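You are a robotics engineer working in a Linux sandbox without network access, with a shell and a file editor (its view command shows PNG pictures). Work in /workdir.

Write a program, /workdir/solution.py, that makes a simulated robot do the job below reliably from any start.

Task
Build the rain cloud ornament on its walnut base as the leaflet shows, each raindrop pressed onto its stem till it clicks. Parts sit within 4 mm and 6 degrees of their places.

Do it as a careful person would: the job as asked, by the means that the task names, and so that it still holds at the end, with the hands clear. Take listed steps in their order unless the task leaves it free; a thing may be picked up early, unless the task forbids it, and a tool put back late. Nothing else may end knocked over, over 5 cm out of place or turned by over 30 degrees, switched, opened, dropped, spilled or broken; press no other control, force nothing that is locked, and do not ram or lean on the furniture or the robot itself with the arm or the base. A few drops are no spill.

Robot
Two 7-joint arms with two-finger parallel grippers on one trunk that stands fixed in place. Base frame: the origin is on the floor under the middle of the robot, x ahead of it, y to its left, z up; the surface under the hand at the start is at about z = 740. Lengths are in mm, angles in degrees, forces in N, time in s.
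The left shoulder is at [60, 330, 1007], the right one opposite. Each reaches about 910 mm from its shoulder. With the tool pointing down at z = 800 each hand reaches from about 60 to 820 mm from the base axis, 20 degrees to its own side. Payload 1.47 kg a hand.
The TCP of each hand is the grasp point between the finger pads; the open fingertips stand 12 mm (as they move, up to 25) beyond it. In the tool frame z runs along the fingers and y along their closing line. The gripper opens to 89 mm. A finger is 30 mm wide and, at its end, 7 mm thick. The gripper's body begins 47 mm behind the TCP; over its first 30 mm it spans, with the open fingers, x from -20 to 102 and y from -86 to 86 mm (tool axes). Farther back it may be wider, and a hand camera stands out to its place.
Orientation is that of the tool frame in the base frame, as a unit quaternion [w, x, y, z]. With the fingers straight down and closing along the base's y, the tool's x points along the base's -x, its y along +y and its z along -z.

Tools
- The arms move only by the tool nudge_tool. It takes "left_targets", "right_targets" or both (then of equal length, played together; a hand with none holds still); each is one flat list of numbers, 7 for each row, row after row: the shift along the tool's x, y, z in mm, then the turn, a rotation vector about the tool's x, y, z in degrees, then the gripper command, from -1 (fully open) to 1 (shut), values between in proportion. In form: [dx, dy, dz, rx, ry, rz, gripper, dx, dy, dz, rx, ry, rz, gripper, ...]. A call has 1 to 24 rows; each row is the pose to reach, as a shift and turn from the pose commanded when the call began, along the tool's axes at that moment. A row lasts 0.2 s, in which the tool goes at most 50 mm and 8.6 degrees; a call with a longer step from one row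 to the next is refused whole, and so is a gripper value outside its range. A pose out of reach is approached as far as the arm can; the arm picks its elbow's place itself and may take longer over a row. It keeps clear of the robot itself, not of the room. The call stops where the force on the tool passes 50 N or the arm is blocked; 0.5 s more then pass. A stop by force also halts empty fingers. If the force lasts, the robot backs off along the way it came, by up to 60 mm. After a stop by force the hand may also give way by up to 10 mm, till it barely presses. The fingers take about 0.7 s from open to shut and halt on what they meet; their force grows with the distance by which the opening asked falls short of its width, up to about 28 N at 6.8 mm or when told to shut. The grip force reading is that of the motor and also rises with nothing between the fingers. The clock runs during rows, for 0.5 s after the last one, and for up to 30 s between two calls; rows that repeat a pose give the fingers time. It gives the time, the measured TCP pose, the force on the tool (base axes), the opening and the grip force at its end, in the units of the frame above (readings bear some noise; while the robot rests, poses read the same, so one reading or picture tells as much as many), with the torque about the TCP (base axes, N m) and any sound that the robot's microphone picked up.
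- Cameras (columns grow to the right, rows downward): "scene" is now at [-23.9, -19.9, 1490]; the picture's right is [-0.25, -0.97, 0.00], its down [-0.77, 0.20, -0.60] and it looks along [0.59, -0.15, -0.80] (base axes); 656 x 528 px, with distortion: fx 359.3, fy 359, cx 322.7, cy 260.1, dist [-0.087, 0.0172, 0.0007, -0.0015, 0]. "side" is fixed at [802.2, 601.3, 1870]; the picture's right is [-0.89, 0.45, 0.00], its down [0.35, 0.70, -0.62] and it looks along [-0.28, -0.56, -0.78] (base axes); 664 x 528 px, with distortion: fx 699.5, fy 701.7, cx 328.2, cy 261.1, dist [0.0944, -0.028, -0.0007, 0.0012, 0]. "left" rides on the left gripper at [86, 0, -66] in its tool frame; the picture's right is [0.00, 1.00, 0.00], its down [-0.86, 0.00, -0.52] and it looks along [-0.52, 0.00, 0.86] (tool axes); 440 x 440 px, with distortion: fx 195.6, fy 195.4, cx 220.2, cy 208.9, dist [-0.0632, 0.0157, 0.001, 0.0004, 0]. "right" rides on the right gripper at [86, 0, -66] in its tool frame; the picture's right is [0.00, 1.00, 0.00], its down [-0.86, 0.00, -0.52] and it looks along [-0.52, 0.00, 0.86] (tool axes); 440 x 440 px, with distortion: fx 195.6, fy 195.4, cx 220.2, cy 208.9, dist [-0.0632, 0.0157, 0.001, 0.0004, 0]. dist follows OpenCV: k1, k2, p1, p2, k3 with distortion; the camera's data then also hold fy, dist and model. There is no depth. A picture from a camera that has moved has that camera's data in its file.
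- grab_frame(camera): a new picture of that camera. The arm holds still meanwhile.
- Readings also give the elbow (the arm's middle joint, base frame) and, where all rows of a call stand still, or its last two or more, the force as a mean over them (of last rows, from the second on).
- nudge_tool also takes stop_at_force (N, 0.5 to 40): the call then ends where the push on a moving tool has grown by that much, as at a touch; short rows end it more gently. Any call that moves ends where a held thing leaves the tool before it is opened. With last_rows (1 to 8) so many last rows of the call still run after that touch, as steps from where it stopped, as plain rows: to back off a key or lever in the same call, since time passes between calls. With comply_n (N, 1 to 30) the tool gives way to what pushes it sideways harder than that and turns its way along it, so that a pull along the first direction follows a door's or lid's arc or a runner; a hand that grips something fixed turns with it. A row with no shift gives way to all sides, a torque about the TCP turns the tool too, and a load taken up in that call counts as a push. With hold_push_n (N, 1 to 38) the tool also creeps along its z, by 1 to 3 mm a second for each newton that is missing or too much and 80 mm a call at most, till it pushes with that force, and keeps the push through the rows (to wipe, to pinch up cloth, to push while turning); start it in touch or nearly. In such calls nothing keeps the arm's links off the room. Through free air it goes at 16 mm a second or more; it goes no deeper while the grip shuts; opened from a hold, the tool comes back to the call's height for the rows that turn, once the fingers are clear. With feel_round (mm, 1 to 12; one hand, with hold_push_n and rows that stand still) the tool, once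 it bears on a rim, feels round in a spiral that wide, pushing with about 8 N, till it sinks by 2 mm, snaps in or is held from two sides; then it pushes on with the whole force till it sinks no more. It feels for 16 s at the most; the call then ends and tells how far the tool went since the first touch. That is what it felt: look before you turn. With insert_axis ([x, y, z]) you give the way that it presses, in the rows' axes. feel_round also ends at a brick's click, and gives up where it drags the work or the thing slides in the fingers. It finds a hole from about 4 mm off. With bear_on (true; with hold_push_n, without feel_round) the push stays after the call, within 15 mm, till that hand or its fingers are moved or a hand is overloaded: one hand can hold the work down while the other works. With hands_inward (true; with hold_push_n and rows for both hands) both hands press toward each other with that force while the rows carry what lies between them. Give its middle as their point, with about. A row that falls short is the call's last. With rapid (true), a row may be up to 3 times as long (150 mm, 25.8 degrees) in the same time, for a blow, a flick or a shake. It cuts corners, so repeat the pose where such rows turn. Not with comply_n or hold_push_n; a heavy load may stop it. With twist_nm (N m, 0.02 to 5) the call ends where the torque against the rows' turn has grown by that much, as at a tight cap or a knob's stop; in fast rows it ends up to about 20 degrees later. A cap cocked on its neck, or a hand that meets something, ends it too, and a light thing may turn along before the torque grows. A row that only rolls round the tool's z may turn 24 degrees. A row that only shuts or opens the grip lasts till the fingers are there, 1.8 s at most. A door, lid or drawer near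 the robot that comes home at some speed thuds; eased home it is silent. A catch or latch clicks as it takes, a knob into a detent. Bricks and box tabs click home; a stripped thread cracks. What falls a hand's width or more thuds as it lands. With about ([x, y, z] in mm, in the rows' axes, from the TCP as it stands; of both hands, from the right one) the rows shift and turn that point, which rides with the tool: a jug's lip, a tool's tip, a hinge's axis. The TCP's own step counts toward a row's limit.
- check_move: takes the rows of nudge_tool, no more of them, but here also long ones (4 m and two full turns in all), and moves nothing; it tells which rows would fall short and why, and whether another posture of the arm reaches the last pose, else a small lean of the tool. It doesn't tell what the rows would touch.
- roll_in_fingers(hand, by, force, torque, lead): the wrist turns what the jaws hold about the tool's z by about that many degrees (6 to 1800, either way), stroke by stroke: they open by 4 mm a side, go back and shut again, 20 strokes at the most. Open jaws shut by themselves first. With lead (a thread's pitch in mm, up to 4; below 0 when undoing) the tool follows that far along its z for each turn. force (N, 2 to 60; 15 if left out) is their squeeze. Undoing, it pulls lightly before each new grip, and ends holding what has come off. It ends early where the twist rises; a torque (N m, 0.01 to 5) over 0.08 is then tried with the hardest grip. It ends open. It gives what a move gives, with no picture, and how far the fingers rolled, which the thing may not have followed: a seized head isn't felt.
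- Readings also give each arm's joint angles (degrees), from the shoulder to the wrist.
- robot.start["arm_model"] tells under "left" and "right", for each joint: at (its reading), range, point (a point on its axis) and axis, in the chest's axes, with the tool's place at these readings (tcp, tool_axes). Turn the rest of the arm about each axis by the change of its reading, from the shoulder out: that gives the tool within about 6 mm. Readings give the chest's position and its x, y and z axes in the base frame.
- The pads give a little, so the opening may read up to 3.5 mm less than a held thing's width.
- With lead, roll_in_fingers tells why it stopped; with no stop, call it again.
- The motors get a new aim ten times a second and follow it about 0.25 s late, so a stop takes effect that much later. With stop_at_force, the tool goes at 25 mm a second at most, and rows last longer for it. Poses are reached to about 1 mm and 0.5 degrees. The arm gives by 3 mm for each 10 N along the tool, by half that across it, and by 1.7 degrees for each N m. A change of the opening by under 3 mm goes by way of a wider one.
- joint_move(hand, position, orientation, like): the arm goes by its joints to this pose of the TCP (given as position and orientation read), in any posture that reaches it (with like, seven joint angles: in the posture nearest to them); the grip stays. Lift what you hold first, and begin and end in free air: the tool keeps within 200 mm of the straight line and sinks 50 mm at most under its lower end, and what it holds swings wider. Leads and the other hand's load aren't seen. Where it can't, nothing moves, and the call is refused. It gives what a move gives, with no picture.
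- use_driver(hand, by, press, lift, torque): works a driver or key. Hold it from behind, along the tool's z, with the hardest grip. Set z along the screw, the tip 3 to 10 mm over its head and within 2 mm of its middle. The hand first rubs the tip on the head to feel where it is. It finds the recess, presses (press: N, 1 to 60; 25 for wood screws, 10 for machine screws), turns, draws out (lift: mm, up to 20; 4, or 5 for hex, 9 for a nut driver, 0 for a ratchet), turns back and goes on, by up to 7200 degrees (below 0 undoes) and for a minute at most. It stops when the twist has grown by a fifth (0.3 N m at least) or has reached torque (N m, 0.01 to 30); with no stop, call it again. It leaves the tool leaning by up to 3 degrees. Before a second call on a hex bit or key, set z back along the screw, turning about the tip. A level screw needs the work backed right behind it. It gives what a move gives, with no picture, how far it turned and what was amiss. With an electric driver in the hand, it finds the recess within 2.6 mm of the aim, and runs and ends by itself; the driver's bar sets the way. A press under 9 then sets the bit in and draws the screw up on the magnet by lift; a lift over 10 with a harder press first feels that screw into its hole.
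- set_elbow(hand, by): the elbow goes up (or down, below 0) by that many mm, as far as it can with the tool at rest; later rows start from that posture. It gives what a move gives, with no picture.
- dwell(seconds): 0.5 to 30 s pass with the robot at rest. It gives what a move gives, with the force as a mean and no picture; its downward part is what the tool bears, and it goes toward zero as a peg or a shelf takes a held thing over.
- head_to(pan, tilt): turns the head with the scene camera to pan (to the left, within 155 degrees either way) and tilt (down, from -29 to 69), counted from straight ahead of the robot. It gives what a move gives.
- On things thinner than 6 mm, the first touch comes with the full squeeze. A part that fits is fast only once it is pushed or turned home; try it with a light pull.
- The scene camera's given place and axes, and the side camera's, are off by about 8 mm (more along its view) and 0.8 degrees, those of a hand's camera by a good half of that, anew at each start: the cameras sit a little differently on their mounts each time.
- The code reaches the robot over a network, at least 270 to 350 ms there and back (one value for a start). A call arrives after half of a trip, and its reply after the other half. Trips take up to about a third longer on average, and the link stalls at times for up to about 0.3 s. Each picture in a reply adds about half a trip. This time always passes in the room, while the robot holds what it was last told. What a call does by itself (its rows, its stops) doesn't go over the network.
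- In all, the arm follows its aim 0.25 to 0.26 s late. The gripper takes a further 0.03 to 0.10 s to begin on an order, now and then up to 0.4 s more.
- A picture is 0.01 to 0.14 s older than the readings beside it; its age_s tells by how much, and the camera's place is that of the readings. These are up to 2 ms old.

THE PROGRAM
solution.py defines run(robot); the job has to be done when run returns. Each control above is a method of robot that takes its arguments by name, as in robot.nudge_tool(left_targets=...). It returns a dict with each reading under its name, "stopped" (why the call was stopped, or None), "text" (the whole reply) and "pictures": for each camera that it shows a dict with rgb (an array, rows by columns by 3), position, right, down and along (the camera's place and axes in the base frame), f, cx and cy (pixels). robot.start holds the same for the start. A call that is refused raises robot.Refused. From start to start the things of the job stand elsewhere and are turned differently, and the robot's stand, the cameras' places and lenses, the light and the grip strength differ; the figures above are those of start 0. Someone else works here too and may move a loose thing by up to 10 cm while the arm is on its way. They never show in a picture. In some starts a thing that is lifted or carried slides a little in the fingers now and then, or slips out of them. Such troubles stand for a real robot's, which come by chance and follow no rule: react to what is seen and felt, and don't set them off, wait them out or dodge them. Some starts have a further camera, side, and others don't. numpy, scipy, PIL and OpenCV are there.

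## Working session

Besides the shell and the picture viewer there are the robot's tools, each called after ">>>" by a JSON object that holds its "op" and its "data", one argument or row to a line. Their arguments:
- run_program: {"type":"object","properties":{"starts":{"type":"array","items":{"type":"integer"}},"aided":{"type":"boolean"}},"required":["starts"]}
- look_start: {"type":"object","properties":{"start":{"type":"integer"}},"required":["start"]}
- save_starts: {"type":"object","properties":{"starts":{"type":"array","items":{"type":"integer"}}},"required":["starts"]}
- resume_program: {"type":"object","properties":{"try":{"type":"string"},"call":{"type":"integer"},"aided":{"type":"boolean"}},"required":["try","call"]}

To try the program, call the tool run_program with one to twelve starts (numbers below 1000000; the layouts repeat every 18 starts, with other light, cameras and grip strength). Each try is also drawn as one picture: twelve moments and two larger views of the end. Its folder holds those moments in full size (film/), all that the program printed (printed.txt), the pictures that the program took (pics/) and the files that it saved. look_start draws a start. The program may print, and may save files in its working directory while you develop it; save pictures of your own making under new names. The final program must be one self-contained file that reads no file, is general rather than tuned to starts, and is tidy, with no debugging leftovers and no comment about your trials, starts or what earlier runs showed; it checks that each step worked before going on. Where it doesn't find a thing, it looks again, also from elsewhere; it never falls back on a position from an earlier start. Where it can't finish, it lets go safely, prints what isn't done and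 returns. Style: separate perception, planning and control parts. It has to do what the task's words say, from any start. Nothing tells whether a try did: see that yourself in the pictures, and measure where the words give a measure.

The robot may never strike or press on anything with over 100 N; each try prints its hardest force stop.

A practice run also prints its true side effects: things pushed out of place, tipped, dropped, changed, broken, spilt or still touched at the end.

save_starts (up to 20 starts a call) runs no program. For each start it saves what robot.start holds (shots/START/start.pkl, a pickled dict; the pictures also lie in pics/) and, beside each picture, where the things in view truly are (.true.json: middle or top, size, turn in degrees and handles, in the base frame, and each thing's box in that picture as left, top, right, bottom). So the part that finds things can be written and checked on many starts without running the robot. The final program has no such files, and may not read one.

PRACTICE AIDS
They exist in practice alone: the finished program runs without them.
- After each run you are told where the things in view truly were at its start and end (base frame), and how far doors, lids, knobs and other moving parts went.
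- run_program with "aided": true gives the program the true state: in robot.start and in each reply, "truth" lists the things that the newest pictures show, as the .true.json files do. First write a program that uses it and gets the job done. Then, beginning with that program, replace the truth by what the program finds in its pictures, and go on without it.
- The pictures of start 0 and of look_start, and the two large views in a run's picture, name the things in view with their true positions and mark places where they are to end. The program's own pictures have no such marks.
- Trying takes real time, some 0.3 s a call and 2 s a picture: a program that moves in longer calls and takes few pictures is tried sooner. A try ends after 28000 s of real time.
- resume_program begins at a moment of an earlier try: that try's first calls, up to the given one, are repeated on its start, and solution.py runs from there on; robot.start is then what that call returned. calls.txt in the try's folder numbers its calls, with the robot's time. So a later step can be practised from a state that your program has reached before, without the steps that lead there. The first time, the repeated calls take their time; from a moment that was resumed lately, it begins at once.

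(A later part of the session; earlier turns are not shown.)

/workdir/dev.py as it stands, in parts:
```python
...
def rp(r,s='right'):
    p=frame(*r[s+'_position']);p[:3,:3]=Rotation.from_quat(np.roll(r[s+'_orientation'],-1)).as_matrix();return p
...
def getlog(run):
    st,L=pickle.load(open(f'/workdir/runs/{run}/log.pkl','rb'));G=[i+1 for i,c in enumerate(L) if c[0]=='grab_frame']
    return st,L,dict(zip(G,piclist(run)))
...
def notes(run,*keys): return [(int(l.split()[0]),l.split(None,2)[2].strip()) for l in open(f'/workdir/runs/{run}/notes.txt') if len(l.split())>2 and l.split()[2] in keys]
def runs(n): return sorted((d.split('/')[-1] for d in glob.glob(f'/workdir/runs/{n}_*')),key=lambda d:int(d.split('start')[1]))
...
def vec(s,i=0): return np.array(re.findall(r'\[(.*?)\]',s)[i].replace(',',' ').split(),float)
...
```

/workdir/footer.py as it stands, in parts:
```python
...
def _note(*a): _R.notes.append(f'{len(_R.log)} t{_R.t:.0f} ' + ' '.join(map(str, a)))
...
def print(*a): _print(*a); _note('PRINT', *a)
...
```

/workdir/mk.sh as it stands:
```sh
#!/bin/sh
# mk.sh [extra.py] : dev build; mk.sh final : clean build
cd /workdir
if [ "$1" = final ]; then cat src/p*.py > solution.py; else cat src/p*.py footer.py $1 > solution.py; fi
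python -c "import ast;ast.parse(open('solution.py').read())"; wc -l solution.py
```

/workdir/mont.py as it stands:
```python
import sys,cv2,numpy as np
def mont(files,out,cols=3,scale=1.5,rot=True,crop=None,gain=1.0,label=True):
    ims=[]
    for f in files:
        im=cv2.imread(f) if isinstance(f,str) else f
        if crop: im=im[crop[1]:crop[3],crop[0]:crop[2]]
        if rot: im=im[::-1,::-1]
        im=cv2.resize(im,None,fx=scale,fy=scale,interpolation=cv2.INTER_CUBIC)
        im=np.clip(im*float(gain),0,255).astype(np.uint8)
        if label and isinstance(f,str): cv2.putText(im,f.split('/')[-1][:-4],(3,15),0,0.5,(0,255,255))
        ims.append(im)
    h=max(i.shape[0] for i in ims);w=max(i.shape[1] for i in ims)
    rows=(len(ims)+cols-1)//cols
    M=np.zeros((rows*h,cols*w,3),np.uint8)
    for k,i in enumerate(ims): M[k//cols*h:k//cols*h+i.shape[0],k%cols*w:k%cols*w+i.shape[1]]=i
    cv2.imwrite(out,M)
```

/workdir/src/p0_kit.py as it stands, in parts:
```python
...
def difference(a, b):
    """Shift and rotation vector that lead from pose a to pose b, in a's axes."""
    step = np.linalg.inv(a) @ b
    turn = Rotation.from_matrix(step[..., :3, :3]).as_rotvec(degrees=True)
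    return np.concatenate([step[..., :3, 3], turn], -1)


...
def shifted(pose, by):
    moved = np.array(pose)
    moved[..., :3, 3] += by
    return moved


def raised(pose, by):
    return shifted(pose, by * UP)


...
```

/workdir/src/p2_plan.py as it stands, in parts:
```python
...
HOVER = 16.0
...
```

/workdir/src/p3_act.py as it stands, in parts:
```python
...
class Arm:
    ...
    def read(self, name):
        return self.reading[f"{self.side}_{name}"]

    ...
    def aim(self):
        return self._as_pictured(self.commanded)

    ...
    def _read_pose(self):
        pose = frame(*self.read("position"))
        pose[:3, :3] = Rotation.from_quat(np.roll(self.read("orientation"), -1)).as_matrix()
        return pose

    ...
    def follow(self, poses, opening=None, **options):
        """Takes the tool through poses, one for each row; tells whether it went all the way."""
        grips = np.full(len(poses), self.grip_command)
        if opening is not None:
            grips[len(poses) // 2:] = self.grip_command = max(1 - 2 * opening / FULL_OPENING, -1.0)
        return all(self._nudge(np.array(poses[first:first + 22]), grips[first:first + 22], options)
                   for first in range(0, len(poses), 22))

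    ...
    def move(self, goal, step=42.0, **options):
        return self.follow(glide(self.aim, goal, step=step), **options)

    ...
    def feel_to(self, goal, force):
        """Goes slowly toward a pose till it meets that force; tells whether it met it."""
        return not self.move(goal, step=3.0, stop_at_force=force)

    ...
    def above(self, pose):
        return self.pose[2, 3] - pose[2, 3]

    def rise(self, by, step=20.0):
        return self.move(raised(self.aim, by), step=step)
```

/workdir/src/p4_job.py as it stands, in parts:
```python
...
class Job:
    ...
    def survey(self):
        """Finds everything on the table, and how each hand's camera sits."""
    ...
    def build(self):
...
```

>>> {"op": "run_program", "data": {
  "starts": [6,8,12,13,0,5,11,16,1,2,3,4],
  "aided": true
}}

```text
start 6: the program ran to its end; ended at 1225 s after 496 calls; force stops 0; side effects: none; picture: runs/012_start6/film.png
truly, at the start (base frame, mm): walnut base middle [474.0, -213.0, 753.0], turned 0.0 degrees; brass post middle [642.0, 110.0, 832.0], turned -90.0 degrees; brass post middle [642.0, -10.0, 832.0], turned -90.0 degrees; short stem middle [598.0, 90.0, 775.0], turned -90.0 degrees; long stem middle [642.0, 70.0, 795.0], turned -90.0 degrees; short stem middle [598.0, 50.0, 775.0], turned -90.0 degrees; long stem middle [642.0, 30.0, 795.0], turned -90.0 degrees; short stem middle [598.0, 10.0, 775.0], turned -90.0 degrees; white cloud middle [733.0, -433.0, 793.0], turned -116.0 degrees; small gray cloud middle [540.0, -410.0, 779.0], turned -90.0 degrees; sun middle [540.0, -500.0, 790.0], turned -90.0 degrees; raindrop middle [375.0, 60.0, 758.0], turned 98.0 degrees; raindrop middle [704.0, -71.0, 758.0], turned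 -173.0 degrees; raindrop middle [665.0, -213.0, 758.0], turned -95.0 degrees; raindrop middle [631.0, -102.0, 758.0], turned 144.0 degrees; raindrop middle [460.0, 8.0, 758.0], turned 80.0 degrees
truly, at the end (base frame, mm): walnut base middle [475.0, -213.0, 753.0], turned 0.0 degrees; brass post middle [365.0, -213.0, 835.0], turned 135.0 degrees; brass post middle [582.0, -210.0, 836.0], turned 124.0 degrees; short stem middle [619.0, 69.0, 774.0], turned 114.0 degrees; long stem middle [510.0, -213.0, 798.0], turned 68.0 degrees; short stem middle [403.0, -213.0, 778.0], turned 176.0 degrees; long stem middle [439.0, -213.0, 798.0], turned -113.0 degrees; short stem middle [483.0, -107.0, 744.0], turned 174.0 degrees; white cloud middle [733.0, -433.0, 793.0], turned -116.0 degrees; small gray cloud middle [540.0, -410.0, 779.0], turned -90.0 degrees; sun middle [540.0, -500.0, 790.0], turned -90.0 degrees; raindrop middle [375.0, 60.0, 758.0], turned 98.0 degrees; raindrop middle [704.0, -71.0, 758.0], turned -173.0 degrees; raindrop middle [665.0, -213.0, 758.0], turned -95.0 degrees; raindrop middle [631.0, -102.0, 758.0], turned 144.0 degrees; raindrop middle [460.0, 8.0, 758.0], turned 80.0 degrees
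short stem at -72 mm: the short stem slipped out of the fingers
short stem at +0 mm: the short stem slipped out of the fingers
short stem at +0 mm: no hand can get at the short stem
short stem at +0 mm: the right arm fell short: out of reach
short stem at +0 mm: the right arm fell short: out of reach
short stem at +0 mm: the right arm fell short: out of reach
GAVE UP ('short stem', 0) short stem at +0 mm failed 5 times
short stem at +72 mm: the right arm fell short: out of reach
short stem at +72 mm: the right arm fell short: out of reach
short stem at +72 mm: the right arm fell short: out of reach
short stem at +72 mm: the right arm fell short: out of reach
short stem at +72 mm: the right arm fell short: out of reach
GAVE UP ('short stem', 72) short stem at +72 mm failed 5 times
long stem at -36 mm: the right arm fell short: out of reach
long stem at -36 mm: the right arm fell short: out of reach
long stem at -36 mm: the right arm fell short: out of reach
long stem at -36 mm: the right arm fell short: out of reach
long stem at +36 mm: the long stem slipped out of the fingers
long stem at +36 mm: not in its place: long stem at +36 mm
post at -110 mm: the post slipped out of the fingers
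post at +110 mm: the post slipped out of the fingers
Not done: short stem at +0 mm; short stem at +72 mm
t 1224.6 cpu 117

start 8: the program ran to its end; ended at 1824 s after 746 calls; force stops 0; side effects: none; picture: runs/012_start8/film.png
truly, at the start (base frame, mm): walnut base middle [590.0, -200.0, 753.0], turned -86.0 degrees; brass post middle [642.0, 110.0, 832.0], turned -90.0 degrees; brass post middle [642.0, -10.0, 832.0], turned -90.0 degrees; short stem middle [598.0, 90.0, 775.0], turned -90.0 degrees; long stem middle [642.0, 70.0, 795.0], turned -90.0 degrees; short stem middle [598.0, 50.0, 775.0], turned -90.0 degrees; long stem middle [642.0, 30.0, 795.0], turned -90.0 degrees; short stem middle [598.0, 10.0, 775.0], turned -90.0 degrees; white cloud middle [703.0, -427.0, 793.0], turned -99.0 degrees; small gray cloud middle [540.0, -410.0, 779.0], turned -90.0 degrees; sun middle [540.0, -500.0, 790.0], turned -90.0 degrees; raindrop middle [336.0, 12.0, 758.0], turned 145.0 degrees; raindrop middle [388.0, -81.0, 758.0], turned -47.0 degrees; raindrop middle [468.0, 102.0, 758.0], turned 151.0 degrees; raindrop middle [677.0, 177.0, 758.0], turned 152.0 degrees; raindrop middle [477.0, -176.0, 758.0], turned -167.0 degrees
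truly, at the end (base frame, mm): walnut base middle [591.0, -200.0, 753.0], turned -87.0 degrees; brass post middle [598.0, -310.0, 835.0], turned -68.0 degrees; brass post middle [585.0, -90.0, 835.0], turned -102.0 degrees; short stem middle [587.0, -128.0, 778.0], turned -144.0 degrees; long stem middle [589.0, -164.0, 798.0], turned -56.0 degrees; short stem middle [544.0, -163.0, 770.0], turned -114.0 degrees; long stem middle [332.0, -461.0, 744.0], turned -129.0 degrees; short stem middle [591.0, -200.0, 778.0], turned -132.0 degrees; white cloud middle [703.0, -427.0, 793.0], turned -99.0 degrees; small gray cloud middle [540.0, -410.0, 779.0], turned -90.0 degrees; sun middle [540.0, -500.0, 790.0], turned -90.0 degrees; raindrop middle [336.0, 12.0, 758.0], turned 145.0 degrees; raindrop middle [388.0, -81.0, 758.0], turned -47.0 degrees; raindrop middle [468.0, 102.0, 758.0], turned 151.0 degrees; raindrop middle [677.0, 177.0, 758.0], turned 152.0 degrees; raindrop middle [477.0, -176.0, 758.0], turned -167.0 degrees
short stem at -72 mm: the short stem slipped out of the fingers
short stem at +0 mm: the fingers met something on the way to the short stem
short stem at +72 mm: no hand can get at the short stem
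short stem at +72 mm: no hand can get at the short stem
short stem at +72 mm: no hand can get at the short stem
short stem at +72 mm: no hand can get at the short stem
short stem at +72 mm: no hand can get at the short stem
GAVE UP ('short stem', 72) short stem at +72 mm failed 5 times
long stem at -36 mm: the long stem slipped out of the fingers
long stem at +36 mm: no hand can get at the long stem
long stem at +36 mm: no hand can get at the long stem
long stem at +36 mm: no hand can get at the long stem
long stem at +36 mm: no hand can get at the long stem
long stem at +36 mm: no hand can get at the long stem
GAVE UP ('long stem', 36) long stem at +36 mm failed 5 times
post at +110 mm: the post slipped out of the fingers
post at +110 mm: the fingers met something on the way to the post
post at +110 mm: the fingers met something on the way to the post
post at +110 mm: the fingers met something on the way to the post
Not done: short stem at +72 mm; long stem at +36 mm
t 1824.1 cpu 234

start 12: the program ran to its end; ended at 2715 s after 1033 calls; force stops 0; side effects: none; picture: runs/012_start12/film.png
truly, at the start (base frame, mm): walnut base middle [570.0, -326.0, 753.0], turned 179.0 degrees; brass post middle [692.0, 60.0, 832.0], turned -90.0 degrees; brass post middle [692.0, -60.0, 832.0], turned -90.0 degrees; short stem middle [648.0, 40.0, 775.0], turned -90.0 degrees; long stem middle [692.0, 20.0, 795.0], turned -90.0 degrees; short stem middle [648.0, 0.0, 775.0], turned -90.0 degrees; long stem middle [692.0, -20.0, 795.0], turned -90.0 degrees; short stem middle [648.0, -40.0, 775.0], turned -90.0 degrees; white cloud middle [675.0, -533.0, 793.0], turned -84.0 degrees; small gray cloud middle [590.0, -460.0, 779.0], turned -90.0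 degrees; sun middle [590.0, -550.0, 790.0], turned -90.0 degrees; raindrop middle [456.0, -54.0, 758.0], turned -74.0 degrees; raindrop middle [549.0, -241.0, 758.0], turned -72.0 degrees; raindrop middle [596.0, -106.0, 758.0], turned 78.0 degrees; raindrop middle [683.0, -158.0, 758.0], turned 8.0 degrees; raindrop middle [534.0, -75.0, 758.0], turned -132.0 degrees
truly, at the end (base frame, mm): walnut base middle [571.0, -323.0, 753.0], turned 179.0 degrees; brass post middle [681.0, -324.0, 835.0], turned -90.0 degrees; brass post middle [692.0, -60.0, 832.0], turned -95.0 degrees; short stem middle [643.0, -324.0, 778.0], turned -135.0 degrees; long stem middle [692.0, 20.0, 795.0], turned -75.0 degrees; short stem middle [499.0, -322.0, 778.0], turned 17.0 degrees; long stem middle [607.0, -323.0, 798.0], turned -136.0 degrees; short stem middle [571.0, -323.0, 778.0], turned 108.0 degrees; white cloud middle [675.0, -533.0, 793.0], turned -84.0 degrees; small gray cloud middle [590.0, -460.0, 779.0], turned -90.0 degrees; sun middle [590.0, -550.0, 790.0], turned -90.0 degrees; raindrop middle [456.0, -54.0, 758.0], turned -74.0 degrees; raindrop middle [549.0, -241.0, 758.0], turned -72.0 degrees; raindrop middle [596.0, -106.0, 758.0], turned 78.0 degrees; raindrop middle [683.0, -158.0, 758.0], turned 8.0 degrees; raindrop middle [534.0, -75.0, 758.0], turned -132.0 degrees
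short stem at -72 mm: the short stem slipped out of the fingers
short stem at +0 mm: the short stem slipped out of the fingers
short stem at +0 mm: no hand can get at the short stem
short stem at +72 mm: no hand can get at the short stem
short stem at +72 mm: no hand can get at the short stem
short stem at +72 mm: the short stem is no longer where it was
long stem at -36 mm: the long stem slipped out of the fingers
long stem at +36 mm: no hand can get at the long stem
long stem at +36 mm: no hand can get at the long stem
long stem at +36 mm: no hand can get at the long stem
long stem at +36 mm: no hand can get at the long stem
long stem at +36 mm: no hand can get at the long stem
GAVE UP ('long stem', 36) long stem at +36 mm failed 5 times
post at -110 mm: the post slipped out of the fingers
post at +110 mm: no hand can get at the post
post at +110 mm: no loose post is to be seen
post at +110 mm: no loose post is to be seen
post at +110 mm: the post is no longer where it was
post at +110 mm: no hand can get at the post
GAVE UP ('post', 110) post at +110 mm failed 5 times
Not done: long stem at +36 mm; post at +110 mm
t 2714.3 cpu 294

start 13: the program ran to its end; ended at 989 s after 406 calls; force stops 0; side effects: none; picture: runs/012_start13/film.png
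truly, at the start (base frame, mm): walnut base middle [580.0, -204.0, 753.0], turned -90.0 degrees; brass post middle [642.0, 110.0, 832.0], turned -90.0 degrees; brass post middle [642.0, -10.0, 832.0], turned -90.0 degrees; short stem middle [598.0, 90.0, 775.0], turned -90.0 degrees; long stem middle [642.0, 70.0, 795.0], turned -90.0 degrees; short stem middle [598.0, 50.0, 775.0], turned -90.0 degrees; long stem middle [642.0, 30.0, 795.0], turned -90.0 degrees; short stem middle [598.0, 10.0, 775.0], turned -90.0 degrees; white cloud middle [720.0, -402.0, 793.0], turned -102.0 degrees; small gray cloud middle [540.0, -410.0, 779.0], turned -90.0 degrees; sun middle [540.0, -500.0, 790.0], turned -90.0 degrees; raindrop middle [710.0, 95.0, 758.0], turned 130.0 degrees; raindrop middle [715.0, -64.0, 758.0], turned -39.0 degrees; raindrop middle [545.0, 138.0, 758.0], turned 22.0 degrees; raindrop middle [394.0, 66.0, 758.0], turned 97.0 degrees; raindrop middle [432.0, -394.0, 758.0], turned 118.0 degrees
truly, at the end (base frame, mm): walnut base middle [579.0, -202.0, 753.0], turned -89.0 degrees; brass post middle [584.0, -312.0, 836.0], turned 28.0 degrees; brass post middle [577.0, -92.0, 835.0], turned -74.0 degrees; short stem middle [578.0, -130.0, 778.0], turned -148.0 degrees; long stem middle [580.0, -238.0, 798.0], turned 95.0 degrees; short stem middle [579.0, -203.0, 778.0], turned 21.0 degrees; long stem middle [578.0, -166.0, 798.0], turned -47.0 degrees; short stem middle [441.0, -96.0, 744.0], turned -55.0 degrees; white cloud middle [720.0, -402.0, 793.0], turned -102.0 degrees; small gray cloud middle [540.0, -410.0, 779.0], turned -90.0 degrees; sun middle [540.0, -500.0, 790.0], turned -90.0 degrees; raindrop middle [710.0, 95.0, 758.0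], turned 130.0 degrees; raindrop middle [715.0, -64.0, 758.0], turned -39.0 degrees; raindrop middle [545.0, 138.0, 758.0], turned 22.0 degrees; raindrop middle [394.0, 66.0, 758.0], turned 97.0 degrees; raindrop middle [432.0, -394.0, 758.0], turned 118.0 degrees
short stem at -72 mm: the short stem slipped out of the fingers
short stem at +0 mm: the short stem slipped out of the fingers
short stem at +0 mm: no hand can get at the short stem
short stem at +72 mm: no hand can get at the short stem
short stem at +72 mm: no hand can get at the short stem
short stem at +72 mm: there is no free way for the hand
short stem at +72 mm: there is no free way for the hand
short stem at +72 mm: there is no free way for the hand
GAVE UP ('short stem', 72) short stem at +72 mm failed 5 times
long stem at -36 mm: the long stem slipped out of the fingers
long stem at +36 mm: the long stem slipped out of the fingers
post at +110 mm: the post slipped out of the fingers
Not done: short stem at +72 mm
t 989.0 cpu 126

start 0: the program ran to its end; ended at 730 s after 316 calls; force stops 0; side effects: none; picture: runs/012_start0/film.png
truly, at the start (base frame, mm): walnut base middle [422.0, -240.0, 753.0], turned -168.0 degrees; brass post middle [642.0, 110.0, 832.0], turned -90.0 degrees; brass post middle [642.0, -10.0, 832.0], turned -90.0 degrees; short stem middle [598.0, 90.0, 775.0], turned -90.0 degrees; long stem middle [642.0, 70.0, 795.0], turned -90.0 degrees; short stem middle [598.0, 50.0, 775.0], turned -90.0 degrees; long stem middle [642.0, 30.0, 795.0], turned -90.0 degrees; short stem middle [598.0, 10.0, 775.0], turned -90.0 degrees; white cloud middle [707.0, -408.0, 793.0], turned -86.0 degrees; small gray cloud middle [540.0, -410.0, 779.0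], turned -90.0 degrees; sun middle [540.0, -500.0, 790.0], turned -90.0 degrees; raindrop middle [605.0, -239.0, 758.0], turned -68.0 degrees; raindrop middle [466.0, 200.0, 758.0], turned -175.0 degrees; raindrop middle [630.0, -181.0, 758.0], turned 31.0 degrees; raindrop middle [494.0, 98.0, 758.0], turned -146.0 degrees; raindrop middle [503.0, -86.0, 758.0], turned 9.0 degrees
truly, at the end (base frame, mm): walnut base middle [429.0, -239.0, 753.0], turned -168.0 degrees; brass post middle [642.0, 110.0, 832.0], turned -90.0 degrees; brass post middle [642.0, -10.0, 832.0], turned -90.0 degrees; short stem middle [499.0, -224.0, 778.0], turned -119.0 degrees; long stem middle [464.0, -232.0, 798.0], turned -48.0 degrees; short stem middle [429.0, -239.0, 778.0], turned -87.0 degrees; long stem middle [394.0, -247.0, 798.0], turned 155.0 degrees; short stem middle [358.0, -255.0, 778.0], turned 130.0 degrees; white cloud middle [707.0, -408.0, 793.0], turned -86.0 degrees; small gray cloud middle [540.0, -410.0, 779.0], turned -90.0 degrees; sun middle [540.0, -500.0, 790.0], turned -90.0 degrees; raindrop middle [394.0, -247.0, 857.0], turned -3.0 degrees; raindrop middle [499.0, -224.0, 817.0], turned 135.0 degrees; raindrop middle [464.0, -232.0, 857.0], turned 33.0 degrees; raindrop middle [358.0, -255.0, 817.0], turned 121.0 degrees; raindrop middle [429.0, -239.0, 817.0], turned -9.0 degrees
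short stem at +0 mm: the right arm fell short: out of reach
raindrop at +0 mm: the right arm fell short: out of reach
raindrop at -72 mm: the raindrop slipped out of the fingers
raindrop at +72 mm: the raindrop slipped out of the fingers
raindrop at -36 mm: the raindrop slipped out of the fingers
raindrop at +36 mm: the raindrop slipped out of the fingers
The ornament is built.
t 730.1 cpu 47

start 5: the program ran to its end; ended at 1422 s after 560 calls; force stops 0; side effects: rc drop1 is still touched; picture: runs/012_start5/film.png
truly, at the start (base frame, mm): walnut base middle [450.0, -180.0, 753.0], turned -15.0 degrees; brass post middle [642.0, 110.0, 832.0], turned -90.0 degrees; brass post middle [642.0, -10.0, 832.0], turned -90.0 degrees; short stem middle [598.0, 90.0, 775.0], turned -90.0 degrees; long stem middle [642.0, 70.0, 795.0], turned -90.0 degrees; short stem middle [598.0, 50.0, 775.0], turned -90.0 degrees; long stem middle [642.0, 30.0, 795.0], turned -90.0 degrees; short stem middle [598.0, 10.0, 775.0], turned -90.0 degrees; white cloud middle [642.0, -451.0, 793.0], turned -87.0 degrees; small gray cloud middle [540.0, -410.0, 779.0], turned -90.0 degrees; sun middle [540.0, -500.0, 790.0], turned -90.0 degrees; raindrop middle [796.0, 67.0, 758.0], turned 179.0 degrees; raindrop middle [710.0, 101.0, 758.0], turned -68.0 degrees; raindrop middle [384.0, 33.0, 758.0], turned -38.0 degrees; raindrop middle [471.0, -348.0, 758.0], turned -62.0 degrees; raindrop middle [447.0, -56.0, 758.0], turned -167.0 degrees
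truly, at the end (base frame, mm): walnut base middle [453.0, -180.0, 753.0], turned -14.0 degrees; brass post middle [642.0, 110.0, 832.0], turned -90.0 degrees; brass post middle [642.0, -10.0, 832.0], turned -90.0 degrees; short stem middle [383.0, -163.0, 778.0], turned -148.0 degrees; long stem middle [418.0, -172.0, 798.0], turned 155.0 degrees; short stem middle [453.0, -180.0, 778.0], turned -97.0 degrees; long stem middle [416.0, -146.0, 770.0], turned -15.0 degrees; short stem middle [523.0, -198.0, 778.0], turned -163.0 degrees; white cloud middle [642.0, -451.0, 793.0], turned -87.0 degrees; small gray cloud middle [540.0, -410.0, 779.0], turned -90.0 degrees; sun middle [540.0, -500.0, 790.0], turned -90.0 degrees; raindrop middle [80.0, 153.0, 750.0], turned -117.0 degrees; raindrop middle [418.0, -172.0, 857.0], turned -103.0 degrees; raindrop middle [523.0, -198.0, 817.0], turned -94.0 degrees; raindrop middle [383.0, -163.0, 817.0], turned -3.0 degrees; raindrop middle [453.0, -180.0, 817.0], turned -180.0 degrees
long stem at -36 mm: not in its place: long stem at -36 mm
long stem at +36 mm: the long stem is no longer where it was
long stem at +36 mm: no hand can get at the long stem
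long stem at +36 mm: no hand can get at the long stem
long stem at +36 mm: no hand can get at the long stem
long stem at +36 mm: no hand can get at the long stem
GAVE UP ('long stem', 36) long stem at +36 mm failed 5 times
raindrop at +0 mm: the raindrop slipped out of the fingers
raindrop at -72 mm: the raindrop slipped out of the fingers
raindrop at +72 mm: the raindrop slipped out of the fingers
raindrop at -36 mm: the raindrop slipped out of the fingers
raindrop at -36 mm: the right arm fell short: out of reach
raindrop at -36 mm: there is no free way for the hand
GAVE UP ('raindrop', 36) ('long stem', 36)
Not done: long stem at +36 mm; raindrop at +36 mm
t 1422.2 cpu 143

start 11: the program ran to its end; ended at 751 s after 317 calls; force stops 0; side effects: none; picture: runs/012_start11/film.png
truly, at the start (base frame, mm): walnut base middle [538.0, -144.0, 753.0], turned -4.0 degrees; brass post middle [692.0, 110.0, 832.0], turned -90.0 degrees; brass post middle [692.0, -10.0, 832.0], turned -90.0 degrees; short stem middle [648.0, 90.0, 775.0], turned -90.0 degrees; long stem middle [692.0, 70.0, 795.0], turned -90.0 degrees; short stem middle [648.0, 50.0, 775.0], turned -90.0 degrees; long stem middle [692.0, 30.0, 795.0], turned -90.0 degrees; short stem middle [648.0, 10.0, 775.0], turned -90.0 degrees; white cloud middle [720.0, -415.0, 793.0], turned -66.0 degrees; small gray cloud middle [590.0, -410.0, 779.0], turned -90.0 degrees; sun middle [590.0, -500.0, 790.0], turned -90.0 degrees; raindrop middle [536.0, 144.0, 758.0], turned -12.0 degrees; raindrop middle [757.0, -147.0, 758.0], turned -122.0 degrees; raindrop middle [750.0, 145.0, 758.0], turned -160.0 degrees; raindrop middle [558.0, 63.0, 758.0], turned 125.0 degrees; raindrop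 middle [544.0, -424.0, 758.0], turned -43.0 degrees
truly, at the end (base frame, mm): walnut base middle [534.0, -141.0, 753.0], turned -3.0 degrees; brass post middle [692.0, 110.0, 832.0], turned -90.0 degrees; brass post middle [692.0, -10.0, 832.0], turned -90.0 degrees; short stem middle [606.0, -145.0, 778.0], turned -109.0 degrees; long stem middle [498.0, -140.0, 798.0], turned -63.0 degrees; short stem middle [462.0, -137.0, 778.0], turned -104.0 degrees; long stem middle [570.0, -143.0, 798.0], turned -60.0 degrees; short stem middle [534.0, -141.0, 778.0], turned -153.0 degrees; white cloud middle [720.0, -415.0, 793.0], turned -66.0 degrees; small gray cloud middle [590.0, -410.0, 779.0], turned -90.0 degrees; sun middle [590.0, -500.0, 790.0], turned -90.0 degrees; raindrop middle [449.0, -78.0, 750.0], turned 78.0 degrees; raindrop middle [462.0, -137.0, 817.0], turned -125.0 degrees; raindrop middle [498.0, -140.0, 857.0], turned -149.0 degrees; raindrop middle [534.0, -141.0, 817.0], turned 122.0 degrees; raindrop middle [606.0, -145.0, 817.0], turned -45.0 degrees
raindrop at +0 mm: the right arm fell short: out of reach
raindrop at -72 mm: the raindrop slipped out of the fingers
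raindrop at +72 mm: the raindrop slipped out of the fingers
raindrop at -36 mm: the raindrop slipped out of the fingers
raindrop at +36 mm: no hand can get at the raindrop
raindrop at +36 mm: no hand can get at the raindrop
raindrop at +36 mm: no hand can get at the raindrop
raindrop at +36 mm: no hand can get at the raindrop
raindrop at +36 mm: no hand can get at the raindrop
GAVE UP ('raindrop', 36) raindrop at +36 mm failed 5 times
Not done: raindrop at +36 mm
t 751.2 cpu 65

start 16: the program ran to its end; ended at 988 s after 435 calls; force stops 0; side effects: none; picture: runs/012_start16/film.png
truly, at the start (base frame, mm): walnut base middle [614.0, -302.0, 753.0], turned 90.0 degrees; brass post middle [642.0, 110.0, 832.0], turned -90.0 degrees; brass post middle [642.0, -10.0, 832.0], turned -90.0 degrees; short stem middle [598.0, 90.0, 775.0], turned -90.0 degrees; long stem middle [642.0, 70.0, 795.0], turned -90.0 degrees; short stem middle [598.0, 50.0, 775.0], turned -90.0 degrees; long stem middle [642.0, 30.0, 795.0], turned -90.0 degrees; short stem middle [598.0, 10.0, 775.0], turned -90.0 degrees; white cloud middle [700.0, -401.0, 793.0], turned -87.0 degrees; small gray cloud middle [540.0, -410.0, 779.0], turned -90.0 degrees; sun middle [540.0, -500.0, 790.0], turned -90.0 degrees; raindrop middle [452.0, -38.0, 758.0], turned 117.0 degrees; raindrop middle [585.0, -69.0, 758.0], turned -170.0 degrees; raindrop middle [426.0, -102.0, 758.0], turned -81.0 degrees; raindrop middle [506.0, 175.0, 758.0], turned -95.0 degrees; raindrop middle [469.0, -189.0, 758.0], turned -13.0 degrees
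truly, at the end (base frame, mm): walnut base middle [615.0, -304.0, 753.0], turned 90.0 degrees; brass post middle [642.0, 110.0, 832.0], turned -90.0 degrees; brass post middle [642.0, -10.0, 832.0], turned -90.0 degrees; short stem middle [615.0, -304.0, 778.0], turned -100.0 degrees; long stem middle [615.0, -340.0, 798.0], turned -134.0 degrees; short stem middle [615.0, -376.0, 778.0], turned -129.0 degrees; long stem middle [529.0, -316.0, 744.0], turned 157.0 degrees; short stem middle [615.0, -232.0, 778.0], turned -120.0 degrees; white cloud middle [700.0, -401.0, 793.0], turned -87.0 degrees; small gray cloud middle [540.0, -410.0, 779.0], turned -90.0 degrees; sun middle [540.0, -500.0, 790.0], turned -90.0 degrees; raindrop middle [615.0, -340.0, 857.0], turned 46.0 degrees; raindrop middle [615.0, -232.0, 817.0], turned 169.0 degrees; raindrop middle [615.0, -376.0, 817.0], turned -75.0 degrees; raindrop middle [557.0, 26.0, 750.0], turned 102.0 degrees; raindrop middle [615.0, -304.0, 817.0], turned 166.0 degrees
short stem at +0 mm: the right arm fell short: out of reach
short stem at +0 mm: the short stem slipped out of the fingers
long stem at -36 mm: the long stem slipped out of the fingers
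long stem at +36 mm: the long stem is no longer where it was
long stem at +36 mm: the right arm fell short: out of reach
long stem at +36 mm: the right arm fell short: out of reach
long stem at +36 mm: the right arm fell short: out of reach
long stem at +36 mm: the right arm fell short: out of reach
GAVE UP ('long stem', 36) long stem at +36 mm failed 5 times
raindrop at +0 mm: the raindrop slipped out of the fingers
raindrop at -72 mm: the raindrop slipped out of the fingers
raindrop at +72 mm: the raindrop slipped out of the fingers
raindrop at -36 mm: the raindrop slipped out of the fingers
GAVE UP ('raindrop', 36) ('long stem', 36)
Not done: long stem at +36 mm; raindrop at +36 mm
t 988.1 cpu 102

start 1: the program ran to its end; ended at 469 s after 205 calls; force stops 0; side effects: none; picture: runs/012_start1/film.png
truly, at the start (base frame, mm): walnut base middle [585.0, -260.0, 753.0], turned -90.0 degrees; brass post middle [642.0, 60.0, 832.0], turned -90.0 degrees; brass post middle [642.0, -60.0, 832.0], turned -90.0 degrees; short stem middle [598.0, 40.0, 775.0], turned -90.0 degrees; long stem middle [642.0, 20.0, 795.0], turned -90.0 degrees; short stem middle [598.0, 0.0, 775.0], turned -90.0 degrees; long stem middle [642.0, -20.0, 795.0], turned -90.0 degrees; short stem middle [598.0, -40.0, 775.0], turned -90.0 degrees; white cloud middle [671.0, -351.0, 793.0], turned -86.0 degrees; small gray cloud middle [540.0, -460.0, 779.0], turned -90.0 degrees; sun middle [540.0, -550.0, 790.0], turned -90.0 degrees; raindrop middle [382.0, -30.0, 758.0], turned 172.0 degrees; raindrop middle [515.0, -77.0, 758.0], turned 115.0 degrees; raindrop middle [380.0, -278.0, 758.0], turned -170.0 degrees; raindrop middle [707.0, -13.0, 758.0],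 turned -55.0 degrees; raindrop middle [699.0, -179.0, 758.0], turned 164.0 degrees
truly, at the end (base frame, mm): walnut base middle [585.0, -260.0, 753.0], turned -90.0 degrees; brass post middle [585.0, -370.0, 835.0], turned -120.0 degrees; brass post middle [585.0, -149.0, 835.0], turned -76.0 degrees; short stem middle [598.0, 40.0, 775.0], turned -90.0 degrees; long stem middle [642.0, 20.0, 795.0], turned -90.0 degrees; short stem middle [598.0, 0.0, 775.0], turned -90.0 degrees; long stem middle [642.0, -20.0, 795.0], turned -90.0 degrees; short stem middle [598.0, -40.0, 775.0], turned -90.0 degrees; white cloud middle [584.0, -260.0, 956.0], turned -90.0 degrees; small gray cloud middle [584.0, -200.0, 1002.0], turned -90.0 degrees; sun middle [653.0, -429.0, 745.0], turned -63.0 degrees; raindrop middle [382.0, -30.0, 758.0], turned 172.0 degrees; raindrop middle [515.0, -77.0, 758.0], turned 115.0 degrees; raindrop middle [380.0, -278.0, 758.0], turned -170.0 degrees; raindrop middle [707.0, -13.0, 758.0], turned -55.0 degrees; raindrop middle [699.0, -179.0, 758.0], turned 164.0 degrees
post at -110 mm: the post slipped out of the fingers
sun at +60 mm: the sun slipped out of the fingers
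sun at +60 mm: no hand can get at the sun
sun at +60 mm: no hand can get at the sun
sun at +60 mm: no hand can get at the sun
sun at +60 mm: no hand can get at the sun
GAVE UP ('sun', 60.0) sun at +60 mm failed 5 times
gray cloud at -60 mm: the gray cloud slipped out of the fingers
Not done: sun at +60 mm
t 469.1 cpu 41

start 2: the program ran to its end; ended at 323 s after 151 calls; force stops 0; side effects: none; picture: runs/012_start2/film.png
truly, at the start (base frame, mm): walnut base middle [581.0, -189.0, 753.0], turned -92.0 degrees; brass post middle [642.0, 110.0, 832.0], turned -90.0 degrees; brass post middle [642.0, -10.0, 832.0], turned -90.0 degrees; short stem middle [598.0, 90.0, 775.0], turned -90.0 degrees; long stem middle [642.0, 70.0, 795.0], turned -90.0 degrees; short stem middle [598.0, 50.0, 775.0], turned -90.0 degrees; long stem middle [642.0, 30.0, 795.0], turned -90.0 degrees; short stem middle [598.0, 10.0, 775.0], turned -90.0 degrees; white cloud middle [721.0, -431.0, 793.0], turned -95.0 degrees; small gray cloud middle [540.0, -410.0, 779.0], turned -90.0 degrees; sun middle [540.0, -500.0, 790.0], turned -90.0 degrees; raindrop middle [680.0, -74.0, 758.0], turned 48.0 degrees; raindrop middle [525.0, 88.0, 758.0], turned -23.0 degrees; raindrop middle [363.0, -98.0, 758.0], turned -77.0 degrees; raindrop middle [424.0, -130.0, 758.0], turned -19.0 degrees; raindrop middle [397.0, -320.0, 758.0], turned 35.0 degrees
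truly, at the end (base frame, mm): walnut base middle [581.0, -189.0, 753.0], turned -92.0 degrees; brass post middle [577.0, -299.0, 835.0], turned -122.0 degrees; brass post middle [586.0, -79.0, 835.0], turned -92.0 degrees; short stem middle [598.0, 90.0, 775.0], turned -90.0 degrees; long stem middle [642.0, 70.0, 795.0], turned -90.0 degrees; short stem middle [598.0, 50.0, 775.0], turned -90.0 degrees; long stem middle [642.0, 30.0, 795.0], turned -90.0 degrees; short stem middle [598.0, 10.0, 775.0], turned -90.0 degrees; white cloud middle [582.0, -189.0, 956.0], turned -92.0 degrees; small gray cloud middle [584.0, -129.0, 1002.0], turned -92.0 degrees; sun middle [580.0, -225.0, 1022.0], turned -92.0 degrees; raindrop middle [680.0, -74.0, 758.0], turned 48.0 degrees; raindrop middle [525.0, 88.0, 758.0], turned -23.0 degrees; raindrop middle [363.0, -98.0, 758.0], turned -77.0 degrees; raindrop middle [424.0, -130.0, 758.0], turned -19.0 degrees; raindrop middle [397.0, -320.0, 758.0], turned 35.0 degrees
sun at +60 mm: the sun slipped out of the fingers
gray cloud at -60 mm: the gray cloud slipped out of the fingers
The ornament is built.
t 323.3 cpu 18

start 3: the program ran to its end; ended at 1649 s after 699 calls; force stops 0; side effects: none; picture: runs/012_start3/film.png
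truly, at the start (base frame, mm): walnut base middle [579.0, -186.0, 753.0], turned 86.0 degrees; brass post middle [642.0, 110.0, 832.0], turned -90.0 degrees; brass post middle [642.0, -10.0, 832.0], turned -90.0 degrees; short stem middle [598.0, 90.0, 775.0], turned -90.0 degrees; long stem middle [642.0, 70.0, 795.0], turned -90.0 degrees; short stem middle [598.0, 50.0, 775.0], turned -90.0 degrees; long stem middle [642.0, 30.0, 795.0], turned -90.0 degrees; short stem middle [598.0, 10.0, 775.0], turned -90.0 degrees; white cloud middle [728.0, -444.0, 793.0], turned -62.0 degrees; small gray cloud middle [540.0, -410.0, 779.0], turned -90.0 degrees; sun middle [540.0, -500.0, 790.0], turned -90.0 degrees; raindrop middle [527.0, 66.0, 758.0], turned 56.0 degrees; raindrop middle [447.0, -204.0, 758.0], turned 116.0 degrees; raindrop middle [476.0, -155.0, 758.0], turned 71.0 degrees; raindrop middle [482.0, 199.0, 758.0], turned 16.0 degrees; raindrop middle [417.0, -395.0, 758.0], turned 148.0 degrees
truly, at the end (base frame, mm): walnut base middle [579.0, -187.0, 753.0], turned 86.0 degrees; brass post middle [570.0, -297.0, 835.0], turned -79.0 degrees; brass post middle [587.0, -77.0, 835.0], turned -178.0 degrees; short stem middle [598.0, 90.0, 775.0], turned -90.0 degrees; long stem middle [642.0, 70.0, 795.0], turned -90.0 degrees; short stem middle [598.0, 50.0, 775.0], turned -90.0 degrees; long stem middle [642.0, 30.0, 795.0], turned -90.0 degrees; short stem middle [598.0, 10.0, 775.0], turned -90.0 degrees; white cloud middle [579.0, -187.0, 956.0], turned 86.0 degrees; small gray cloud middle [456.0, -696.0, 745.0], turned -77.0 degrees; sun middle [584.0, -127.0, 1013.0], turned 86.0 degrees; raindrop middle [527.0, 66.0, 758.0], turned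 56.0 degrees; raindrop middle [447.0, -204.0, 758.0], turned 116.0 degrees; raindrop middle [476.0, -155.0, 758.0], turned 71.0 degrees; raindrop middle [482.0, 199.0, 758.0], turned 16.0 degrees; raindrop middle [417.0, -395.0, 758.0], turned 148.0 degrees
post at -110 mm: the post slipped out of the fingers
post at +110 mm: the post is no longer where it was
sun at +60 mm: the sun slipped out of the fingers
gray cloud at -60 mm: the gray cloud slipped out of the fingers
gray cloud at -60 mm: no loose gray cloud is to be seen
gray cloud at -60 mm: no loose gray cloud is to be seen
gray cloud at -60 mm: no loose gray cloud is to be seen
gray cloud at -60 mm: no loose gray cloud is to be seen
GAVE UP ('gray cloud', -60.0) gray cloud at -60 mm failed 5 times
Not done: gray cloud at -60 mm
t 1648.6 cpu 156

start 4: the program ran to its end; ended at 1165 s after 526 calls; force stops 0; side effects: none; picture: runs/012_start4/film.png
truly, at the start (base frame, mm): walnut base middle [553.0, -214.0, 753.0], turned -80.0 degrees; brass post middle [642.0, 110.0, 832.0], turned -90.0 degrees; brass post middle [642.0, -10.0, 832.0], turned -90.0 degrees; short stem middle [598.0, 90.0, 775.0], turned -90.0 degrees; long stem middle [642.0, 70.0, 795.0], turned -90.0 degrees; short stem middle [598.0, 50.0, 775.0], turned -90.0 degrees; long stem middle [642.0, 30.0, 795.0], turned -90.0 degrees; short stem middle [598.0, 10.0, 775.0], turned -90.0 degrees; white cloud middle [702.0, -429.0, 793.0], turned -89.0 degrees; small gray cloud middle [540.0, -410.0, 779.0], turned -90.0 degrees; sun middle [540.0, -500.0, 790.0], turned -90.0 degrees; raindrop middle [701.0, -43.0, 758.0], turned 135.0 degrees; raindrop middle [482.0, 55.0, 758.0], turned 96.0 degrees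; raindrop middle [394.0, -95.0, 758.0], turned -42.0 degrees; raindrop middle [709.0, -142.0, 758.0], turned 128.0 degrees; raindrop middle [420.0, -181.0, 758.0], turned 64.0 degrees
truly, at the end (base frame, mm): walnut base middle [553.0, -214.0, 753.0], turned -80.0 degrees; brass post middle [533.0, -106.0, 835.0], turned -94.0 degrees; brass post middle [572.0, -322.0, 835.0], turned -31.0 degrees; short stem middle [598.0, 90.0, 775.0], turned -90.0 degrees; long stem middle [642.0, 70.0, 795.0], turned -90.0 degrees; short stem middle [598.0, 50.0, 775.0], turned -90.0 degrees; long stem middle [642.0, 30.0, 795.0], turned -90.0 degrees; short stem middle [598.0, 10.0, 775.0], turned -90.0 degrees; white cloud middle [553.0, -214.0, 956.0], turned -80.0 degrees; small gray cloud middle [580.0, -414.0, 759.0], turned -92.0 degrees; sun middle [564.0, -273.0, 1013.0], turned 100.0 degrees; raindrop middle [701.0, -43.0, 758.0], turned 135.0 degrees; raindrop middle [482.0, 55.0, 758.0], turned 96.0 degrees; raindrop middle [394.0, -95.0, 758.0], turned -42.0 degrees; raindrop middle [709.0, -142.0, 758.0], turned 128.0 degrees; raindrop middle [420.0, -181.0, 758.0], turned 64.0 degrees
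post at -110 mm: the post slipped out of the fingers
sun at +60 mm: the sun slipped out of the fingers
gray cloud at -60 mm: the gray cloud slipped out of the fingers
gray cloud at -60 mm: no loose gray cloud is to be seen
gray cloud at -60 mm: no loose gray cloud is to be seen
gray cloud at -60 mm: no loose gray cloud is to be seen
gray cloud at -60 mm: the right arm fell short: stopped in row 3 (right hand): the arm was blocked; the commanded pose is now the measured one
GAVE UP ('gray cloud', -60.0) gray cloud at -60 mm failed 5 times
Not done: gray cloud at -60 mm
t 1164.7 cpu 120
```

```bash
cd /workdir
for s in 0 5 11 16; do echo "== $s"; grep -B1 "ROUND" runs/012_start$s/notes.txt | grep -v "^--\|feel 3" | sed 's/stopped in row . (right hand)//' | cut -c1-90 | head -14; done; grep -B9 -m1 "fell short" runs/012_start0/notes.txt | cut -c1-130;  grep -B12 -m1 "not in its place" runs/012_start5/notes.txt | cut -c1-130; grep -B5 -m2 "stem slipped" runs/012_start16/notes.txt | cut -c1-130
```

```text
== 0
48 t135 ROUND 3 [2.5, -1.8, -0.2] [0.0, 5.5, 5.2]
71 t198 ROUND 3 [2.8, 1.6, -1.0] [-4.5, 1.7, 7.7]
87 t231 STOP : it sank and bears again, or i
87 t231 ROUND 3 [0.2, -0.2, -16.8] [0.3, -0.1, -0.2]
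118 t316 ROUND 3 [1.1, -2.4, -0.8] [1.9, 3.8, 7.1]
== 5
48 t119 STOP : it sank and bears again, or i
48 t119 ROUND 3 [-0.1, -1.1, -16.5] [-0.9, 0.8, 1.9]
63 t164 ROUND 3 [-0.8, -1.4, -2.5] [2.6, 0.4, 6.7]
78 t208 ROUND 3 [2.0, 1.1, -0.5] [-3.0, 3.0, 6.5]
94 t258 ROUND 3 [1.3, 2.1, -1.6] [-4.1, 1.0, 8.0]
97 t278 ROUND 4 [0.4, -0.3, -1.5] [-3.4, 3.9, 7.9]
100 t298 ROUND 5 [3.6, -5.0, -1.2] [0.2, 2.1, 6.1]
103 t318 ROUND 6 [-2.4, -5.9, -2.9] [4.8, 0.2, 9.4]
167 t456 STOP : it sank and bears again, or i
167 t456 ROUND 3 [0.9, 0.3, -7.8] [0.1, -0.8, -0.3]
== 11
48 t135 ROUND 3 [-0.1, 2.0, -1.1] [-2.7, -7.5, 12.3]
63 t168 STOP : it sank and bears again, or i
63 t168 ROUND 3 [-2.4, -2.6, -18.0] [-1.2, 0.4, 0.4]
79 t203 STOP : it sank and bears again, or i
79 t203 ROUND 3 [-0.7, -0.4, -17.0] [-1.1, -0.7, 0.6]
96 t244 STOP : it sank and bears again, or i
96 t244 ROUND 3 [-0.4, 0.0, -16.8] [0.6, 0.5, 0.1]
111 t292 ROUND 3 [0.8, -1.2, -0.6] [-0.5, 4.0, 4.8]
== 16
48 t131 ROUND 3 [1.1, -3.2, -1.2] [1.5, 3.8, 5.8]
40 t103 feel 4 [ 1.  -0.1 -0.3] [0.0, -0.8, -0.2] 
44 t112 held short stem true-est(tool) [ 0.6 -0.5 -0.4] tilt 0 w 8.1 28.1
44 t112 track base True 1.00 [ 0.4 -0.4  0. ] true-est [ 0.6 -0.7 -0.1]
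44 t112 INSERT [ 491. -223.  805.] yaw117 tilt-15
47 t116 feel 3 [ 0.2 -0.2 22.5] [0.0, 0.1, 0.2] stop
48 t135 ROUND 3 [2.5, -1.8, -0.2] [0.0, 5.5, 5.2]
51 t138 verdict short stem 0
53 t144 SEATED ('short stem', -72) [ 541. -215.  941.] yaw13 tilt-13 [ 6 16  8 99 -2 77  2]
53 t144 TAKE r short stem [597.  51. 803.] yaw-0 tilt7 cost1.2
54 t150 PRINT short stem at +0 mm: the right arm fell short: out of reach
96 t261 feel 3 [ 0.5 -0.9 22.5] [-0.4, 0.0, -0.2] stop
97 t278 ROUND 4 [0.4, -0.3, -1.5] [-3.4, 3.9, 7.9]
97 t278 MISS [-0.6 -1.5]
99 t280 feel 3 [-0.6 -2.8 21.3] [-0.1, -0.9, 0.9] stop
100 t298 ROUND 5 [3.6, -5.0, -1.2] [0.2, 2.1, 6.1]
100 t298 MISS [-2.9  0. ]
102 t301 feel 3 [-1.1 -2.6 19.8] [0.1, 0.5, -0.5] stop
103 t318 ROUND 6 [-2.4, -5.9, -2.9] [4.8, 0.2, 9.4]
106 t321 verdict long stem -1
108 t325 verdict long stem -1
110 t329 verdict long stem -1
112 t334 verdict long stem -1
112 t334 PRINT long stem at -36 mm: not in its place: long stem at -36 mm
51 t134 SEATED ('short stem', -72) [ 613. -381.  845.] yaw-45 tilt7 [-35  25  34 111 -27  44  59]
51 t134 TAKE r short stem [596.  91. 802.] yaw-30 tilt15 cost1.1
52 t140 PRINT short stem at +0 mm: the right arm fell short: out of reach
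55 t145 TAKE r short stem [596.  91. 802.] yaw-30 tilt15 cost1.1
59 t153 feel 4 [0.2 0.8 1.1] [1.0, -0.1, -0.3] 
61 t157 PRINT short stem at +0 mm: the short stem slipped out of the fingers
--
99 t235 SEATED ('short stem', 72) [ 613. -232.  849.] yaw-0 tilt15 [-21  21  33 118 -27  31  30]
99 t235 TAKE r long stem [642.  31. 833.] yaw135 tilt-7 cost1.5
104 t250 feel 4 [-0.4 -0.  -0.3] [0.1, -0.7, -0.8] 
107 t259 STOP stopped in row 17 (right hand): the held thing left the tool
107 t259 HEARD thud
107 t259 PRINT long stem at -36 mm: the long stem slipped out of the fingers
```

```bash
cd /workdir && cat > t23.py <<'E'
from dev import *
for run in runs('012'):
    st,L,P=getlog(run);F={c:l for c,l in notes(run,'feel')};o=[]
    for i,(n,k,r) in enumerate(L):
        if 'feel_round' in k:
            a,b=rp(L[i-1][2]),rp(r);w=r.get('the right tool went since the first touch') or [0,0,0]
            o.append(f"{vec(F[i])[2]-6:.1f}:{(b-a)[2,3]:.0f}/{w[2]:.0f}{'s' if r['stopped'] else ''},{r['time_s']-L[i-1][2]['time_s']:.0f}s,r{np.linalg.norm(difference(a,b)[3:]):.0f}")
    print(run[4:],*o)
E
python t23.py; python - <<'E'
from dev import *
st,L,P=getlog('012_start0')
for i in range(45,54):
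    n,k,r=L[i];print(i+1,n,{a:b for a,b in k.items() if 'targ' not in a and 'axis' not in a},np.reshape(k.get('right_targets',[0]*7),(-1,7))[-1],'gone',difference(rp(L[i-1][2]),rp(r)),r['right_contact_force'],r['right_moment'],(r['stopped'] or '')[-50:])
E
```

```text
start0 16.5:-17/-0,18s,r1 17.1:-18/-1,19s,r1 18.3:-17/-17s,3s,r1 17.0:-18/-1,19s,r1
start1
start2
start3
start4
start5 17.5:-18/-16s,3s,r0 16.8:-20/-2,19s,r1 16.9:-17/-0,18s,r1 18.1:-2/-2,17s,r1 16.5:-1/-2,17s,r1 15.3:-2/-1,17s,r1 13.8:-3/-3,17s,r2 26.0:-8/-8s,6s,r1
start6 18.4:-18/-18s,6s,r1 16.5:-18/-1,18s,r1 18.5:-4/-4,18s,r1 14.9:-4/-3,18s,r1
start8 17.1:-18/-1,19s,r1
start11 16.7:-18/-1,19s,r1 17.6:-18/-18s,6s,r1 16.9:-17/-17s,4s,r0 17.0:-17/-17s,3s,r0 17.4:-18/-1,18s,r1
start12 16.8:-17/-0,19s,r1
start13 16.7:-17/-0,19s,r1 18.3:-18/-1,18s,r1
start16 16.8:-18/-1,19s,r1
46 nudge_tool {'stop_at_force': 5} [ 3.42 -0.01 12.51 -0.   -0.01  0.    1.  ] gone [ 3.17  0.5  12.5  -0.    0.    0.  ] [0.4, 0.7, 0.3] [0.0, 0.0, 0.0] 
47 nudge_tool {'stop_at_force': 3} [ 7.06 -0.04 26.04 -0.   -0.01  0.    1.  ] gone [ 1.64 -0.48  3.91 -0.    0.    0.  ] [0.0, 0.1, 0.2] [-0.01, 0.03, 0.0] es on the row's line, as far along as the tool got
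48 nudge_tool {'hold_push_n': 8, 'feel_round': 3} [ 0.  0.  0.  0. -0.  0.  1.] gone [ 1.61  1.52 16.95 -0.85  0.06 -0.56] [0.0, 5.5, 5.2] [0.22, 0.02, 0.03] 
49 nudge_tool {} [ 0.    0.   -0.   -0.    0.    0.    0.62] gone [-0.06 -0.27  0.12  0.16  0.04 -0.02] [0.1, 0.7, -0.3] [0.02, -0.02, 0.03] 
50 nudge_tool {} [-11.     0.47 -41.53   0.     0.     0.     0.62] gone [-12.66  -1.21 -38.35   0.66  -0.1    0.33] [-0.1, 0.4, 0.0] [0.02, -0.03, -0.02] Traceback (most recent call last):
  File "<stdin>", line 4, in <module>
  File "/workdir/dev.py", line 56, in rp
    p=frame(*r[s+'_position']);p[:3,:3]=Rotation.from_quat(np.roll(r[s+'_orientation'],-1)).as_matrix();return p
             ~^^^^^^^^^^^^^^^
KeyError: 'right_position'
```

```bash
cd /workdir && cat > ins.py <<'E'
def _insert(self, arm, place):
    rng = np.random.default_rng(int(abs(place[0, 3]) * 100)); arm.move(raised(place, 18 + HOVER)); n = 0; out = []
    for i in range(42):
        home = shifted(place, np.r_[rng.normal(0, 0.6, 2), 0])
        arm.move(raised(home, 22), stop_at_force=5)
        arm.feel_to(raised(home, -6), 3); a = arm.above(place)
        if a > 10:
            m = 'ABCD'[n % 4]; n += 1; down = raised(arm.aim, -a - 5)
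            try:
                if m == 'A': arm.feel_to(down, 6)
                if m == 'B': arm.move(down, step=1.1, stop_at_force=5)
                if m == 'C':
                    c = arm.commanded; arm.follow([arm.aim] * 10, hold_push_n=5, insert_axis=(-arm.aim[2, :3]).tolist())
                    if not arm.reading['stopped']: arm.commanded = raised(c, arm._read_pose()[2, 3] - c[2, 3] - 1.5)
                if m == 'D':
                    arm.move(down, step=2.0, stop_at_force=6, comply_n=1)
                _note('TRY', m, f'{a:.1f} {arm.above(place):.1f}', arm.read('contact_force'), (arm.reading['stopped'] or '')[-40:])
            except self.robot.Refused as e: _note('REF', m, str(e)[:200])
        else: _note('TRY', '-', f'{a:.1f} {a:.1f}')
        arm.rise(22 - arm.above(place))
    raise KeyError
Job.insert = _insert
def _run(robot):
    job = Job(robot); job.survey()
    try: job.build()
    except KeyError: pass
E
./mk.sh ins.py
```

```text
1887 solution.py
```

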